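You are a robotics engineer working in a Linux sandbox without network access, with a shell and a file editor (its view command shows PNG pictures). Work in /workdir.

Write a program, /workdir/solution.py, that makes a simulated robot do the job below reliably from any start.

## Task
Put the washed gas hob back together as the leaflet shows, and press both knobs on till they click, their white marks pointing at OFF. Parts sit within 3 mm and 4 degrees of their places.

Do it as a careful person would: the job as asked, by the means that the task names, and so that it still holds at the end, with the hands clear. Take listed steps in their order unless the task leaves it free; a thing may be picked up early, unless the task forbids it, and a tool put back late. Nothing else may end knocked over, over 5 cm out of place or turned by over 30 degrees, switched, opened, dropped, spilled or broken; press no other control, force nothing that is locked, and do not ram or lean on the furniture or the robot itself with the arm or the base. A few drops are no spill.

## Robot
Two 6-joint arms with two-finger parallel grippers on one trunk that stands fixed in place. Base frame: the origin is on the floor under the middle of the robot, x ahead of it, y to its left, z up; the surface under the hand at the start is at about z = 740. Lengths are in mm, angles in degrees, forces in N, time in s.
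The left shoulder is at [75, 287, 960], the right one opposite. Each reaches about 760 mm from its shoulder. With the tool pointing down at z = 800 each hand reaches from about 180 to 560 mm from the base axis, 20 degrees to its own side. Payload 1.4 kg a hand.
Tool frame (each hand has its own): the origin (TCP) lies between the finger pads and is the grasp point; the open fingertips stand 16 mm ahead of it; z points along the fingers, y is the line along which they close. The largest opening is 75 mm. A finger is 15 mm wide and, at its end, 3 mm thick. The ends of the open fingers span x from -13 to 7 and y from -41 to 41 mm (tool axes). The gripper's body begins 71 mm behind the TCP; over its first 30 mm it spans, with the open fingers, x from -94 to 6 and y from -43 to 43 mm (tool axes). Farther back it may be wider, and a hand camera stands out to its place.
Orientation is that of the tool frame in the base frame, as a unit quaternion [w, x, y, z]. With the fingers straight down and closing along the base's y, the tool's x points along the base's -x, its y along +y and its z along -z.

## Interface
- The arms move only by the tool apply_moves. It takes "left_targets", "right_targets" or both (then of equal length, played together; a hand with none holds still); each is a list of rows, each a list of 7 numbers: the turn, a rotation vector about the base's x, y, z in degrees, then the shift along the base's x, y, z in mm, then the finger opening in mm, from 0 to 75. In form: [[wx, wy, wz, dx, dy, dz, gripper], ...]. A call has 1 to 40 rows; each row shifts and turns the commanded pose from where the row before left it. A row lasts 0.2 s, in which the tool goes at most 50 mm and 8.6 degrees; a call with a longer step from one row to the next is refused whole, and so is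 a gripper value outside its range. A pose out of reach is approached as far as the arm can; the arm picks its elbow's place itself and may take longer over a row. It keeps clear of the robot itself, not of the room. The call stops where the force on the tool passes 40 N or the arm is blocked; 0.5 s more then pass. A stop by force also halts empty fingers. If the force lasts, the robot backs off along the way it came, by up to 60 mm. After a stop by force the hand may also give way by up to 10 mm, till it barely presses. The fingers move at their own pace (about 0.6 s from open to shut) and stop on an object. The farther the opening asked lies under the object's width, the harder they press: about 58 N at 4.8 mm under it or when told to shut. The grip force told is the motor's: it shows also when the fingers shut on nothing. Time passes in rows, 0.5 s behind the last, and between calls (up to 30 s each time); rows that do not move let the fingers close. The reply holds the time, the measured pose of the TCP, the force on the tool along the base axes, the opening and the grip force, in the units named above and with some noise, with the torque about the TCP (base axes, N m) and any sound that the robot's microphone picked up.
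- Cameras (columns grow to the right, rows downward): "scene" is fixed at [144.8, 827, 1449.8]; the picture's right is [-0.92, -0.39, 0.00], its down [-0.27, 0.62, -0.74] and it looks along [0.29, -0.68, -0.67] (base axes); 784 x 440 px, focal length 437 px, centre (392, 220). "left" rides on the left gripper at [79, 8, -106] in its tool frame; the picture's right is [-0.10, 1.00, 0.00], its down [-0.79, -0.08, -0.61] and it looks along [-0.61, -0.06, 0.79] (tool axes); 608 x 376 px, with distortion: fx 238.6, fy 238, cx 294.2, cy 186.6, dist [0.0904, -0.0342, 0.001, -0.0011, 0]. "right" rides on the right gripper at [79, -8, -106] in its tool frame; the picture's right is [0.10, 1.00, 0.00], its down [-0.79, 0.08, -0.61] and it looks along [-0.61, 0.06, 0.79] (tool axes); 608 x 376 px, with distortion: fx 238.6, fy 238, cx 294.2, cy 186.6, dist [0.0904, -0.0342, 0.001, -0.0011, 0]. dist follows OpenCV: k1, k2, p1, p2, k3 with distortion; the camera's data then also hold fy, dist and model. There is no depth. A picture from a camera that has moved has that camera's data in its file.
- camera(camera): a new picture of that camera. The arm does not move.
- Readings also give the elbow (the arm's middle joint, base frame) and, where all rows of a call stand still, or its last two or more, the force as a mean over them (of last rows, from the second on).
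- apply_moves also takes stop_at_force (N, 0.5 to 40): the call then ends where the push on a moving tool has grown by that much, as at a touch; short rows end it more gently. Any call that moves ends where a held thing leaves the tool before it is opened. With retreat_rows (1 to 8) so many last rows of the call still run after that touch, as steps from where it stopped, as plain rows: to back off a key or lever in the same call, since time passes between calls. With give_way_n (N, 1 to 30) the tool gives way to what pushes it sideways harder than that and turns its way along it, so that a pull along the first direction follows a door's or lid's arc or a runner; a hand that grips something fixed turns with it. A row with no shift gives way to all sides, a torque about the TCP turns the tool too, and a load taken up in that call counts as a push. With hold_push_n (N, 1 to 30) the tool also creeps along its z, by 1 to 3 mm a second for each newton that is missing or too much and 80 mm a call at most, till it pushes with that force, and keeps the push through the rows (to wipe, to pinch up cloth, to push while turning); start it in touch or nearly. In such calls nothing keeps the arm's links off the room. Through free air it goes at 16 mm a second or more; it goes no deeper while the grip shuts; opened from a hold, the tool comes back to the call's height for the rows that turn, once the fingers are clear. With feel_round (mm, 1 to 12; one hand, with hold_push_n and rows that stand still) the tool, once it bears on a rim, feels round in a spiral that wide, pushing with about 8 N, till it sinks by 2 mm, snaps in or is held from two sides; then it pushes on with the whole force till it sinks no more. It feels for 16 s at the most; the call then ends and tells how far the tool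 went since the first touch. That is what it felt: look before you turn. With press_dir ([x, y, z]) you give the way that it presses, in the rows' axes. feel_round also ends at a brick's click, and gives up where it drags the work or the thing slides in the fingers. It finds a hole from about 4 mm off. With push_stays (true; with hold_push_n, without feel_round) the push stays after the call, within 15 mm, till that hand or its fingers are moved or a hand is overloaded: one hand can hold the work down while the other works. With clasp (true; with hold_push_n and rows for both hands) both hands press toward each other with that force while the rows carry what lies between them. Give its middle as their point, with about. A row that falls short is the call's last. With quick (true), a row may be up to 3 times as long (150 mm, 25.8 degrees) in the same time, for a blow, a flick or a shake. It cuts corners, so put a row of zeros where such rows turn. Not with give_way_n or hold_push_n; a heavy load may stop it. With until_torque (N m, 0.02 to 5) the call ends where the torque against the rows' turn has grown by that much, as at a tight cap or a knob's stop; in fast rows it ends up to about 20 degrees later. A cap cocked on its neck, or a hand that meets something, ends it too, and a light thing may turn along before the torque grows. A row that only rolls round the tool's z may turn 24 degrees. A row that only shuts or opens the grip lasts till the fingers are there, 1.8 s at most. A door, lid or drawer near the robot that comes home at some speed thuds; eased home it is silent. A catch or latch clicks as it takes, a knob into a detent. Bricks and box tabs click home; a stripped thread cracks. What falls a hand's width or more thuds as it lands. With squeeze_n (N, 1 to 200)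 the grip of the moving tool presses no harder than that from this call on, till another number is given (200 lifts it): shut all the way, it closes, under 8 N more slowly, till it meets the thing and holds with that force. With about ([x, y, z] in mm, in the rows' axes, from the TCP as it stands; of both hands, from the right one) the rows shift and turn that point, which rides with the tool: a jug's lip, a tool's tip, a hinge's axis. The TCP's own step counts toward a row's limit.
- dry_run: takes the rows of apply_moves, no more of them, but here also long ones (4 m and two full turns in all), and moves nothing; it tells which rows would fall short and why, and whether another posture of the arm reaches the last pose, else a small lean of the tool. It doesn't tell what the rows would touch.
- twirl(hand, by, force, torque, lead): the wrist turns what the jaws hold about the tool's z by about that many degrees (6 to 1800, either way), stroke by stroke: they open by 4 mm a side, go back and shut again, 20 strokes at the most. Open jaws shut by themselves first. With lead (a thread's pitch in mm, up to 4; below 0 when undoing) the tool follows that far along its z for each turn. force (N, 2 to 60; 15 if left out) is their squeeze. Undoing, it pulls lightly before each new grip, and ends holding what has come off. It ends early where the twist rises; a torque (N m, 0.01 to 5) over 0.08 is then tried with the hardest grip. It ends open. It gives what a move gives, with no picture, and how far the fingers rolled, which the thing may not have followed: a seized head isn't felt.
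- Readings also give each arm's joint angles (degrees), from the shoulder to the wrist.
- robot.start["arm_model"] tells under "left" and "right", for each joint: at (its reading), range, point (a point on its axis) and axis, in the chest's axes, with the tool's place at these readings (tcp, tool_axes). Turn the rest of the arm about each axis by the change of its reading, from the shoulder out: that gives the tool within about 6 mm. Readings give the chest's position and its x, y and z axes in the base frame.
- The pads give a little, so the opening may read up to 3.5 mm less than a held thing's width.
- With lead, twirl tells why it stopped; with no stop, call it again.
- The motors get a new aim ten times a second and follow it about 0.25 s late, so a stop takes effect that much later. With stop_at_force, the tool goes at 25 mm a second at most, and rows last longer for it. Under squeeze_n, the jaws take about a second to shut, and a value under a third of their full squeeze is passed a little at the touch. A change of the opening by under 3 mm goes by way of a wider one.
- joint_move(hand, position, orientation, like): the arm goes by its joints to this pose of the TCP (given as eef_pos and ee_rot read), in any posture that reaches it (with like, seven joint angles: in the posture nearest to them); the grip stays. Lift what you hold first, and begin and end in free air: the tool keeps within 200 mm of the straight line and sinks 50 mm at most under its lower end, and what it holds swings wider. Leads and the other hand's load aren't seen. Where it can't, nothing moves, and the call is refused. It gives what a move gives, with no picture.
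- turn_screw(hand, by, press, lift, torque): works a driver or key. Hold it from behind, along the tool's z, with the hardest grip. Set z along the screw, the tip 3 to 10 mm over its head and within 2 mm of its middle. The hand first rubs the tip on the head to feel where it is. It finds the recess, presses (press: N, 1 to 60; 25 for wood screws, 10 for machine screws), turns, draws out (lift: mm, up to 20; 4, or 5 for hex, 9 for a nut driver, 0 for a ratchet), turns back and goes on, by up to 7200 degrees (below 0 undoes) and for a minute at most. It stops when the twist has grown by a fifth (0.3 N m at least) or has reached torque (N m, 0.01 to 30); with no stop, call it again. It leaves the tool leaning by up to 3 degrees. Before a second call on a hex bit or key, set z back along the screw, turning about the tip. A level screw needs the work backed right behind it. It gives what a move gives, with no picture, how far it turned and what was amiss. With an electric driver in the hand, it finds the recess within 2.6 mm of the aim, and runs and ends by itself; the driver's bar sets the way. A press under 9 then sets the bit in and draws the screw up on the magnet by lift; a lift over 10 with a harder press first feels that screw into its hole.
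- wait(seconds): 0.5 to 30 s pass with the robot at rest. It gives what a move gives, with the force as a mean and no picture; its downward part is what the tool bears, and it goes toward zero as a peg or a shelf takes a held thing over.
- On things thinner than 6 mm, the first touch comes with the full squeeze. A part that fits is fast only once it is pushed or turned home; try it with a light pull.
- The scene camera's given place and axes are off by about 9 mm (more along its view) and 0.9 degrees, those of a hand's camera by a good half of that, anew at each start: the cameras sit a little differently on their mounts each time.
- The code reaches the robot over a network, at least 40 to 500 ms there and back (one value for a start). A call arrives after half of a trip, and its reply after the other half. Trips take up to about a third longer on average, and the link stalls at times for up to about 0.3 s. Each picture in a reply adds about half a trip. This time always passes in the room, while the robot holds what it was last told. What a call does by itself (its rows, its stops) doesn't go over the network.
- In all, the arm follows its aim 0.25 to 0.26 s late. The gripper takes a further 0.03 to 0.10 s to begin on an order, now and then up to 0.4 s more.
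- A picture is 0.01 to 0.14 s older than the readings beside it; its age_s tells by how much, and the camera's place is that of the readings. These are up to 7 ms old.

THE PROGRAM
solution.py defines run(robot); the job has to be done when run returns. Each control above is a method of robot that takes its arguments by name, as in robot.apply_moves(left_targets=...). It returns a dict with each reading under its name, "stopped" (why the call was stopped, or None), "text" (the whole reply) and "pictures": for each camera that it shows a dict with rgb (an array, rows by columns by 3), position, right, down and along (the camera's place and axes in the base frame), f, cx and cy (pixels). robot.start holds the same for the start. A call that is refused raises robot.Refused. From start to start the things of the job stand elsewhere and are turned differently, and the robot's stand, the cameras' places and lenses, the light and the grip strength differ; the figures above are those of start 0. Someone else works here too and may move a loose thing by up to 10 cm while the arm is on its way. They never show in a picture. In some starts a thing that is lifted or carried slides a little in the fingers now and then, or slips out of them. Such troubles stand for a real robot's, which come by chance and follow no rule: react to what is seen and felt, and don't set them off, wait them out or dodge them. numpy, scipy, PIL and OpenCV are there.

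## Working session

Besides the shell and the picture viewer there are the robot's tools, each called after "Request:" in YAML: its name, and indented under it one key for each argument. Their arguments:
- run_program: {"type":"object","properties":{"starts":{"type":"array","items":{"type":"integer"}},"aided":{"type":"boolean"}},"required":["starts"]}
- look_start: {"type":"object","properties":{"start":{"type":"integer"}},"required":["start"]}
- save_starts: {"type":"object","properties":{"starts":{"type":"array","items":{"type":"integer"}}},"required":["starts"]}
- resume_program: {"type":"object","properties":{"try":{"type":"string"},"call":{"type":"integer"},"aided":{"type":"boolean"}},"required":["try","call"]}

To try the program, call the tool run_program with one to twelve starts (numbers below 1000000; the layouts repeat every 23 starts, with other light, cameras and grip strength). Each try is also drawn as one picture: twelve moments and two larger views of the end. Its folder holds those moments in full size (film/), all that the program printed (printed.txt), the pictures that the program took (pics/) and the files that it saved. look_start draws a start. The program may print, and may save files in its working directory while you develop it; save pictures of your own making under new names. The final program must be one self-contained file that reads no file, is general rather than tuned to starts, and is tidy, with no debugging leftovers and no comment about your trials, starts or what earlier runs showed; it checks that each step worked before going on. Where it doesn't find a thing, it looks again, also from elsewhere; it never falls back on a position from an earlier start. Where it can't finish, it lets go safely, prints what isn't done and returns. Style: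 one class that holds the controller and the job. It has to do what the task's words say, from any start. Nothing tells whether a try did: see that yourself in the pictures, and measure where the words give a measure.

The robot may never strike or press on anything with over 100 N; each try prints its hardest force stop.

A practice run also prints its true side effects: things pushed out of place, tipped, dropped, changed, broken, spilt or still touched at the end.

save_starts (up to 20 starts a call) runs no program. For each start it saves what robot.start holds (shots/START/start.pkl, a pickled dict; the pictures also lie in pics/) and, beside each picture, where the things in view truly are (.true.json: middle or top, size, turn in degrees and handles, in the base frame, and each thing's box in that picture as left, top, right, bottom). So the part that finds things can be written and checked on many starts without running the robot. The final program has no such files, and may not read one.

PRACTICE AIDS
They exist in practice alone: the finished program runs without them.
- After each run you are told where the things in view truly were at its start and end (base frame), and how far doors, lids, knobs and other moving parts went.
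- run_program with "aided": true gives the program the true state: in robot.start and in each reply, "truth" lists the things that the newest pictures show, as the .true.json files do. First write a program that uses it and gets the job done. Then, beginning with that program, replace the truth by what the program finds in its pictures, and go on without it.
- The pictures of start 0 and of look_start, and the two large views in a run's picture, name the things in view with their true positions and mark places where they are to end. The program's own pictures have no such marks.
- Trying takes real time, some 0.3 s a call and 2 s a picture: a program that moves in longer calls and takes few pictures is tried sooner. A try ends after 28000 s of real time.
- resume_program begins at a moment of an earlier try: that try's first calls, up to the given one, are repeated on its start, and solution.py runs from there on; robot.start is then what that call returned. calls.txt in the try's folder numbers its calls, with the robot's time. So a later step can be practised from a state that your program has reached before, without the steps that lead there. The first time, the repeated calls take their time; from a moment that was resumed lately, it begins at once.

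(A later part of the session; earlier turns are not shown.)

```bash
cd /workdir; W=220 dev/lg 038_start12 543 650 | sed 's/array//g' | grep -v "220\. "
```

```text
543 RECOVER left None 61.4
544 fingers 75 75.1 moved [-0. 0. 1.8]
545 drive [-3.9 1.1 39.6] err [1.5 -0.5 -1.7] bias [0. -0.3 0.8 -0.7 0.1 0.2]
545 RECOVER right None 46.8
545 WALK 1 [-10.7 144.9 0 | 0 0 1.2]
547 cross right [351.5 -168.4 778.4] err [-1.1 -0.8 1.8]
548 look 1 right hob 0.78 107 innov [-0.6 1.0 -0.2 | -0.2 0.1 0.0]
549 drive [16.3 1.2 -1.2] err [1.4 -2.2 -0.5] bias [0.1 -0.2 0.3 -0.1 -0. -0.]
550 look 2 right hob 0.75 101 innov [-0.4 -0.1 -0.1 | 0 0 -0.0]
551 drive [14.7 -0.7 0.3] err [-6.3 -1.7 -1.3] bias [-0.2 -0.2 -0.1 -0. 0.2 0.1]
552 hob [518.9 -10.8] 89.6 (([-12.2, 1.8, 2.]), 3.2, ([-1.6, -0.3, -1.9, -2.8, 0.7, 1.4]), ([376.2, -171.2, 776.1]))
553 hob [519. -10.8] 89.7 (([-15.3, 1.7, 4.8]), 3.1, ([-1.9, -0.5, -2.4, -4. , 0.5, 1.5]), ([376.4, -171. , 776.]))
554 hob [519.1 -10.8] 89.7 (([-18. , 1.6, 4.7]), 3.1, ([-2.1, -0.6, -2.8, -5.3, 0.5, 1.8]), ([376.6, -171. , 776.2]))
555 hob [519.2 -10.8] 89.7 (([-18.5, 2.2, 4.8]), 2.9, ([-2.3, -0.7, -3.2, -6.5, 0.4, 2.2]), ([376.7, -170.9, 776.3]))
556 hob [519.4 -10.8] 89.8 (([-19.5, 1.6, 1.7]), 2.9, ([-2.5, -0.9, -3.6, -7.7, 0.3, 2.5]), ([377.1, -170.5, 776.6]))
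557 hob [519.5 -10.8] 89.8 (([-21.4, 0.1, 4.3]), 2.7, ([-2.7, -1. , -4.1, -8.8, 0.2, 2.7]), ([377.3, -170.5, 776.7]))
558 hob [520.6 -10.8] 90.2 (([-22.6, -1.4, 3.]), 2.5, ([-2.5, -1.2, -4.4, -9.7, -0.1, 2.8]), ([379.4, -170.5, 777.7]))
559 hob [523.3 -10.7] 90.9 (([-21.2, -0.6, 2.7]), 2.5, ([-2.3, -1.4, -4.7, -10.7, -0.3, 2.3]), ([384.2, -171.3, 779.1]))
560 hob [526.7 -10.6] 92.0 (([-22.8, -1.5, 4.1]), 2.5, ([-2.3, -1.1, -4.6, -10.8, 0.2, 2.3]), ([390.5, -171.9, 781.4]))
561 hob [531.1 -10.4] 93.3 (([-20.4, 0.2, 5.1]), 2.7, ([-2.1, -0.9, -4.6, -10.6, 0.7, 2.1]), ([398.7, -173. , 784.4]))
562 hob [535.2 -10.2] 94.5 (([-21.4, -1.6, 4.6]), 2.9, ([-2.4, -0.6, -4.9, -10.5, 1.3, 2.3]), ([406.2, -173.5, 786.5]))
563 hob [540.5 -9.7] 96.2 (([-21.7, -1.5, 5.4]), 2.9, ([-2.2, -0.6, -4.6, -10.4, 1.9, 2.3]), ([416.1, -174. , 789.]))
565 fingers 3 3.4 moved [0.1 0. -0.]
566 drive [-37.7 0.8 0.1] err [1.1 0.2 0.6] bias [-0.1 -0.2 -0. -0.1 0.1 0.]
567 cross right [469. -53.6 949.] err [0.1 -0.1 1.]
568 hob [540. -7.9] 96.0 (([0.7, 1. , 0.4]), 75.1, ([-0.1, -0. , -0.1, -0.1, 0.1, -0.2]), ([468.9, -53.9, 949.7]))
568 hob [539.9 -7.8] 96.0 (([0.7, 1. , 0.4]), 75.1, ([-0.1, -0. , -0.1, -0.1, 0.1, -0.2]), ([468.9, -53.9, 949.7]))
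568 look 3 right hob None innov [0.3 0 0.1 | 0.1 0 0.0]
568 WALK 1 [6.5 123.7 0 | 0 0 -5.3]
570 cross left [358.2 132.8 778.4] err [-3.7 3.3 -0.1]
571 look 4 left hob 0.81 110 innov [1.1 3.0 1.0 | -0.2 0.1 -0.1]
572 drive [15.6 -3.9 -1.9] err [-2.5 4.4 -0.9] bias [0.1 -0.1 0.5 -0.4 0. 0.1]
573 look 5 left hob 0.81 109 innov [-1.3 -0.5 -0.3 | 0 -0.1 0.1]
574 drive [18.6 0.1 1.4] err [-3.8 3.1 -1.8] bias [0.2 -0.1 0.3 -0.4 -0.1 -0.]
575 hob [540.2 -7.8] 96.0 (([-9.4, 0.2, 4.8]), 1.6, ([1.8, 0.2, -1.3, -2.9, -0.2, -1.4]), ([385. , 139.6, 777.1]))
576 hob [540.4 -7.8] 95.9 (([-14.9, 0.2, 5.8]), 1.6, ([2.2, 0.1, -1.7, -3.9, 0.1, -1.4]), ([385.3, 139.4, 777.1]))
577 hob [540.6 -7.8] 95.8 (([-16. , -1.5, 4.1]), 1.4, ([2.5, -0. , -2. , -4.9, 0.5, -1.7]), ([385.8, 139.5, 777.4]))
578 hob [540.8 -7.7] 95.8 (([-18.1, -4.2, 4.6]), 1.4, ([2.8, -0.1, -2.4, -6. , 0.8, -2.]), ([386.1, 139.6, 777.7]))
579 hob [540.9 -7.7] 95.8 (([-19.1, -1.8, 5.1]), 1.3, ([3.2, -0.2, -2.7, -7.1, 0.9, -2.3]), ([386.2, 139.6, 777.7]))
580 hob [540.9 -7.7] 95.8 (([-21.6, -1.5, 5.5]), 1.3, ([3.4, -0.3, -3. , -8.2, 1.3, -2.6]), ([386.3, 139.6, 777.7]))
581 hob [542.9 -7.5] 95.1 (([-21.9, -0.5, 3.7]), 1.3, ([3.1, -0.4, -3.2, -8.7, 1.8, -2.2]), ([390. , 141. , 779.6]))
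582 hob [546.5 -7.2] 94.1 (([-18.7, -1.6, 2.4]), 1.3, ([3.1, -0.3, -3.4, -9.6, 1.9, -2.]), ([396.3, 142.7, 782.]))
583 hob [550.2 -7.] 92.9 (([-22.4, -0.9, 5.]), 1.3, ([3. , -0.1, -3.7, -9.3, 1.5, -2.]), ([403.1, 144.7, 783.9]))
584 hob [554.9 -6.8] 91.5 (([-20.6, -1.1, 4.3]), 1.3, ([2.9, 0.1, -3.5, -9.7, 1. , -2.]), ([411.6, 146.6, 786.4]))
585 hob [559.7 -6.8] 90.1 (([-20.1, -0.1, 4.7]), 1.3, ([3.1, -0. , -3.5, -9.6, -0.3, -2.]), ([420.4, 148.3, 788.3]))
587 fingers 3 2.0 moved [0.1 -0.1 0.1]
588 drive [-37.8 -4.8 0.4] err [0.3 0.6 0.5] bias [0.1 0.1 0.2 -0.5 0.1 -0.1]
589 cross left [488.6 37.8 949.2] err [0.5 0.9 -2.7]
590 hob [559. -10.5] 90.2 (([-0.2, 1.1, 0.]), 75.1, ([-0.1, 0.1, -0.5, 0.1, -0.2, 0.2]), ([489.6, 36.4, 947.6]))
590 hob [559.1 -10.5] 90.2 (([-0.2, 1.1, 0.]), 75.1, ([-0.1, 0.1, -0.5, 0.1, -0.2, 0.2]), ([489.6, 36.4, 947.6]))
590 look 6 left hob None innov [-2.0 -1.7 -0.4 | 0.1 -0.1 0.1]
590 WALK 1 [-9.0 104.6 0 | 0 0 0.6]
592 cross right [393.6 -170. 778.4] err [1.2 -1.8 2.5]
593 look 7 right hob 0.76 100 innov [0.8 0.3 0.2 | 0 0.1 0.1]
594 drive [13.8 2.5 -2.2] err [0.9 0.8 0.3] bias [-0.1 -0.1 0. -0.1 0.2 0.]
595 look 8 right hob 0.80 104 innov [0 0 -0.2 | 0 0 0.0]
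596 drive [14.7 -1.9 -0.4] err [-5.4 0.7 -1.1] bias [-0.4 0. -0.3 -0.2 0.3 0.2]
597 hob [559.4 -10.5] 90.3 (([-13.6, 1.6, 5.5]), 3.1, ([-1.6, 0.1, -2.4, -2.6, 1. , 1.2]), ([419.1, -170.3, 777.2]))
598 hob [559.6 -10.5] 90.3 (([-17.4, -0.4, 6.5]), 3.1, ([-1.9, -0. , -2.8, -4.1, 1. , 1.4]), ([419.5, -170.3, 777.1]))
599 hob [559.7 -10.5] 90.4 (([-16.8, 1.5, 7.4]), 3.1, ([-2.1, -0.2, -3.3, -5.4, 1.1, 1.8]), ([419.8, -170.1, 777.3]))
600 hob [559.9 -10.5] 90.4 (([-21.5, 0.3, 6.2]), 2.9, ([-2.3, -0.3, -3.7, -6.8, 1. , 2.1]), ([420.2, -169.9, 777.4]))
601 hob [560. -10.5] 90.5 (([-20.9, 2.2, 7.7]), 2.9, ([-2.5, -0.5, -4.2, -8. , 1.1, 2.3]), ([420.4, -170. , 777.4]))
602 hob [561.1 -10.5] 90.8 (([-20.1, 0.9, 5.2]), 2.9, ([-2.4, -0.7, -4.5, -9.2, 0.9, 2.3]), ([422.3, -169.6, 778.7]))
603 REPLY ['stopped in row 5 (right hand): the force on the tool passed its limit at 40 N (the readings are from after the stop); the commanded pose is now the measured one']
603 TROUBLE the right arm was stopped: stopped in row 5 (right hand): the force on the tool passed its limit at 40 N (the readings are from after the stop); the commanded pose is now the measured one
603 RECOVER left None 75.1
603 RECOVER right None 3.4
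604 fingers 17.4 17.3 moved [-1.6 -0. -1.]
606 drive [-0.1 0.3 39.9] err [2.4 -0.5 -2.] bias [-0.4 -0.3 -0.1 0. 0.3 0.2]
606 WALK 1 [-7.9 102.6 0 | 0 0 -0.0]
608 cross left [490.2 34.4 949.2] err [3.4 1.2 -1.4]
609 hob [561.7 -9.3] 90.8 (([0.7, -0.3, 0.7]), 75.1, ([0.2, -0.4, 0.7, -0.4, 0.4, -0.2]), ([493.6, 35.6, 947.8]))
609 hob [561.7 -9.4] 90.8 (([0.7, -0.3, 0.7]), 75.1, ([0.2, -0.4, 0.7, -0.4, 0.4, -0.2]), ([493.6, 35.6, 947.8]))
609 look 9 left hob None innov [0 0 0 | 0 0 0.0]
610 cross left [393.7 147.3 778.4] err [1.6 0.6 1.5]
611 look 10 left hob 0.82 103 innov [1.4 1.7 1.3 | 0 0.2 -0.2]
612 drive [11.7 -1.1 -2.] err [-0.5 -1. 0.7] bias [0.1 0.4 0.3 -1.1 0.1 -0.2]
613 look 11 left hob 0.86 105 innov [-1.1 -0.4 -0.2 | 0 -0.1 0.0]
614 drive [16. 2.8 -0.6] err [-3.2 0.9 -0.1] bias [0.2 0.5 0.1 -1.1 0.1 -0.2]
615 hob [562.3 -9.3] 90.6 (([-12.4, -1.1, 4.2]), 1.8, ([1.6, 0.7, -1.6, -4.2, -0.5, -1.2]), ([421.9, 149.3, 778.]))
616 hob [562.4 -9.3] 90.6 (([-15.5, -0.3, 6.4]), 1.6, ([1.9, 0.6, -2.1, -5.4, -0.3, -1.5]), ([422.2, 149.1, 777.9]))
617 hob [562.5 -9.2] 90.6 (([-19.4, -0.2, 7.]), 1.6, ([2.2, 0.5, -2.5, -6.8, -0.3, -1.6]), ([422.3, 149.1, 778.1]))
618 hob [562.6 -9.1] 90.5 (([-19.4, -0.5, 5.7]), 1.4, ([2.4, 0.4, -2.9, -7.9, -0.1, -1.9]), ([422.5, 149. , 778.4]))
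619 hob [562.7 -9.1] 90.5 (([-20.3, -1. , 6.7]), 1.4, ([2.6, 0.3, -3.4, -9.1, 0. , -2.2]), ([422.7, 148.8, 778.5]))
620 hob [563.4 -9.] 90.3 (([-19.3, -2. , 4.7]), 1.4, ([2.6, 0.1, -3.6, -10.3, 0.1, -2.4]), ([424. , 148.4, 778.9]))
621 hob [565.3 -8.9] 89.7 (([-21.4, 1.2, 4.7]), 1.3, ([2.5, -0. , -4. , -11.1, 0.5, -2.5]), ([427.6, 149.2, 780.3]))
622 hob [568.8 -8.9] 88.7 (([-18.8, 0.8, 2.2]), 1.3, ([2.4, -0. , -4.2, -12.1, 0.6, -2.4]), ([434.1, 150.1, 782.5]))
623 hob [571.6 -8.9] 87.8 (([-25.8, 1.9, 6.7]), 1.3, ([2.7, 0.1, -4.4, -12.3, -0.2, -2.4]), ([439.2, 150.9, 783.9]))
624 hob [575.7 -9.1] 86.6 (([-21.3, 0.7, 3.6]), 1.3, ([2.6, 0.2, -4.2, -12. , -0.5, -2.3]), ([446.9, 151.5, 786.4]))
625 hob [580.3 -9.4] 85.2 (([-21.9, 0.8, 8.3]), 1.4, ([2.5, 0.3, -4.3, -11.6, -0.9, -2.4]), ([455.7, 152.7, 788.6]))
627 fingers 3 2.0 moved [0.1 -0.1 0.1]
628 drive [-37.9 -1.6 -0.] err [1.9 -0.2 -1.3] bias [0.1 0.4 0.4 -1.4 0.2 -0.1]
629 cross left [490.4 45. 936.] err [3.7 -1.7 -4.7]
630 hob [580.1 -14.4] 85.2 (([-1.2, 0.3, -0.8]), 74.7, ([-0. , -0.4, 0.3, -0.2, 1. , 0.1]), ([494.6, 41.9, 932.8]))
630 look 12 left hob None innov [-1.8 -1.0 -0.6 | 0 -0.1 0.1]
630 WALK 1 [-20.1 79.8 0 | 0 0 5.5]
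631 cross left [490.6 40.7 936.] err [6.1 1.9 -1.4]
632 hob [580.1 -14.5] 86.1 (([-3.4, 0.8, -0.3]), 74.7, ([0.1, 0.1, 0.3, -0.1, 0.2, -0.1]), ([496.7, 42.5, 934.6]))
632 hob [581.2 -14.2] 84.8 (([-3.4, 0.8, -0.3]), 74.7, ([0.1, 0.1, 0.3, -0.1, 0.2, -0.1]), ([496.7, 42.5, 934.6]))
632 look 13 left hob None innov [0 0 0 | 0 0 0.0]
634 cross right [507.8 -55.2 949.] err [2.1 -3.2 6.4]
635 look 14 right hob None innov [-0.4 -0.2 -0.1 | 0 0 -0.0]
635 TROUBLE the hob is not where it was moved to
635 RECOVER left None 74.7
635 RECOVER right None 75.1
636 fingers 75 75.1 moved [0.6 -0.6 0.2]
637 drive [-7.1 -3.8 39.9] err [-0.2 -3.1 -2.3] bias [-0.3 -0.2 -0.4 0.1 0.3 0.2]
637 WALK 1 [-20.8 72.3 0 | 0 0 5.9]
639 cross left [491.6 40.7 936.] err [4.2 -2.2 -3.9]
640 look 15 left hob None innov [0 0 0 | 0 0 0.0]
642 cross right [507.8 -55.2 949.] err [2.4 -1.9 3.7]
643 look 16 right hob None innov [0 0 0 | 0 0 -0.0]
643 TROUBLE the hob is not where it was moved to
643 RECOVER left None 74.7
643 RECOVER right None 75.1
644 fingers 75 75.1 moved [0.1 -0.5 -0.1]
645 drive [-7. -3.8 40.] err [1.7 -0.8 0.3] bias [-0.2 -0.5 0.2 -0.2 0.3 0.2]
645 WALK 1 [-20.8 72.3 0 | 0 0 5.9]
647 cross left [491.6 40.7 936.] err [1.8 -2.4 -4.3]
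648 look 17 left hob None innov [0 0 0 | 0 0 0.0]
650 cross right [507.8 -55.2 949.] err [-1. -2.3 2.1]
```

```bash
cd /workdir; ls; wc -l dev/*.py
```

```text
dev
pics
runs
shots
solution.py
start0
   130 dev/arm.py
    11 dev/build.py
   113 dev/debug.py
     7 dev/ed.py
    36 dev/fitfinger.py
    11 dev/fitfinger2.py
    56 dev/fithob.py
    11 dev/fithob2.py
    32 dev/fitknob.py
   367 dev/geo.py
   879 dev/job.py
   757 dev/job_before12.py
    30 dev/kin.py
    49 dev/kincal.py
    36 dev/kincal2.py
   113 dev/models.py
    16 dev/mont.py
    24 dev/off.py
    40 dev/parts.py
    36 dev/plans.py
  1277 dev/solution_v1.py
  1321 dev/solution_v2.py
  1366 dev/solution_v3.py
    21 dev/survtest.py
    53 dev/util.py
  6792 total
```

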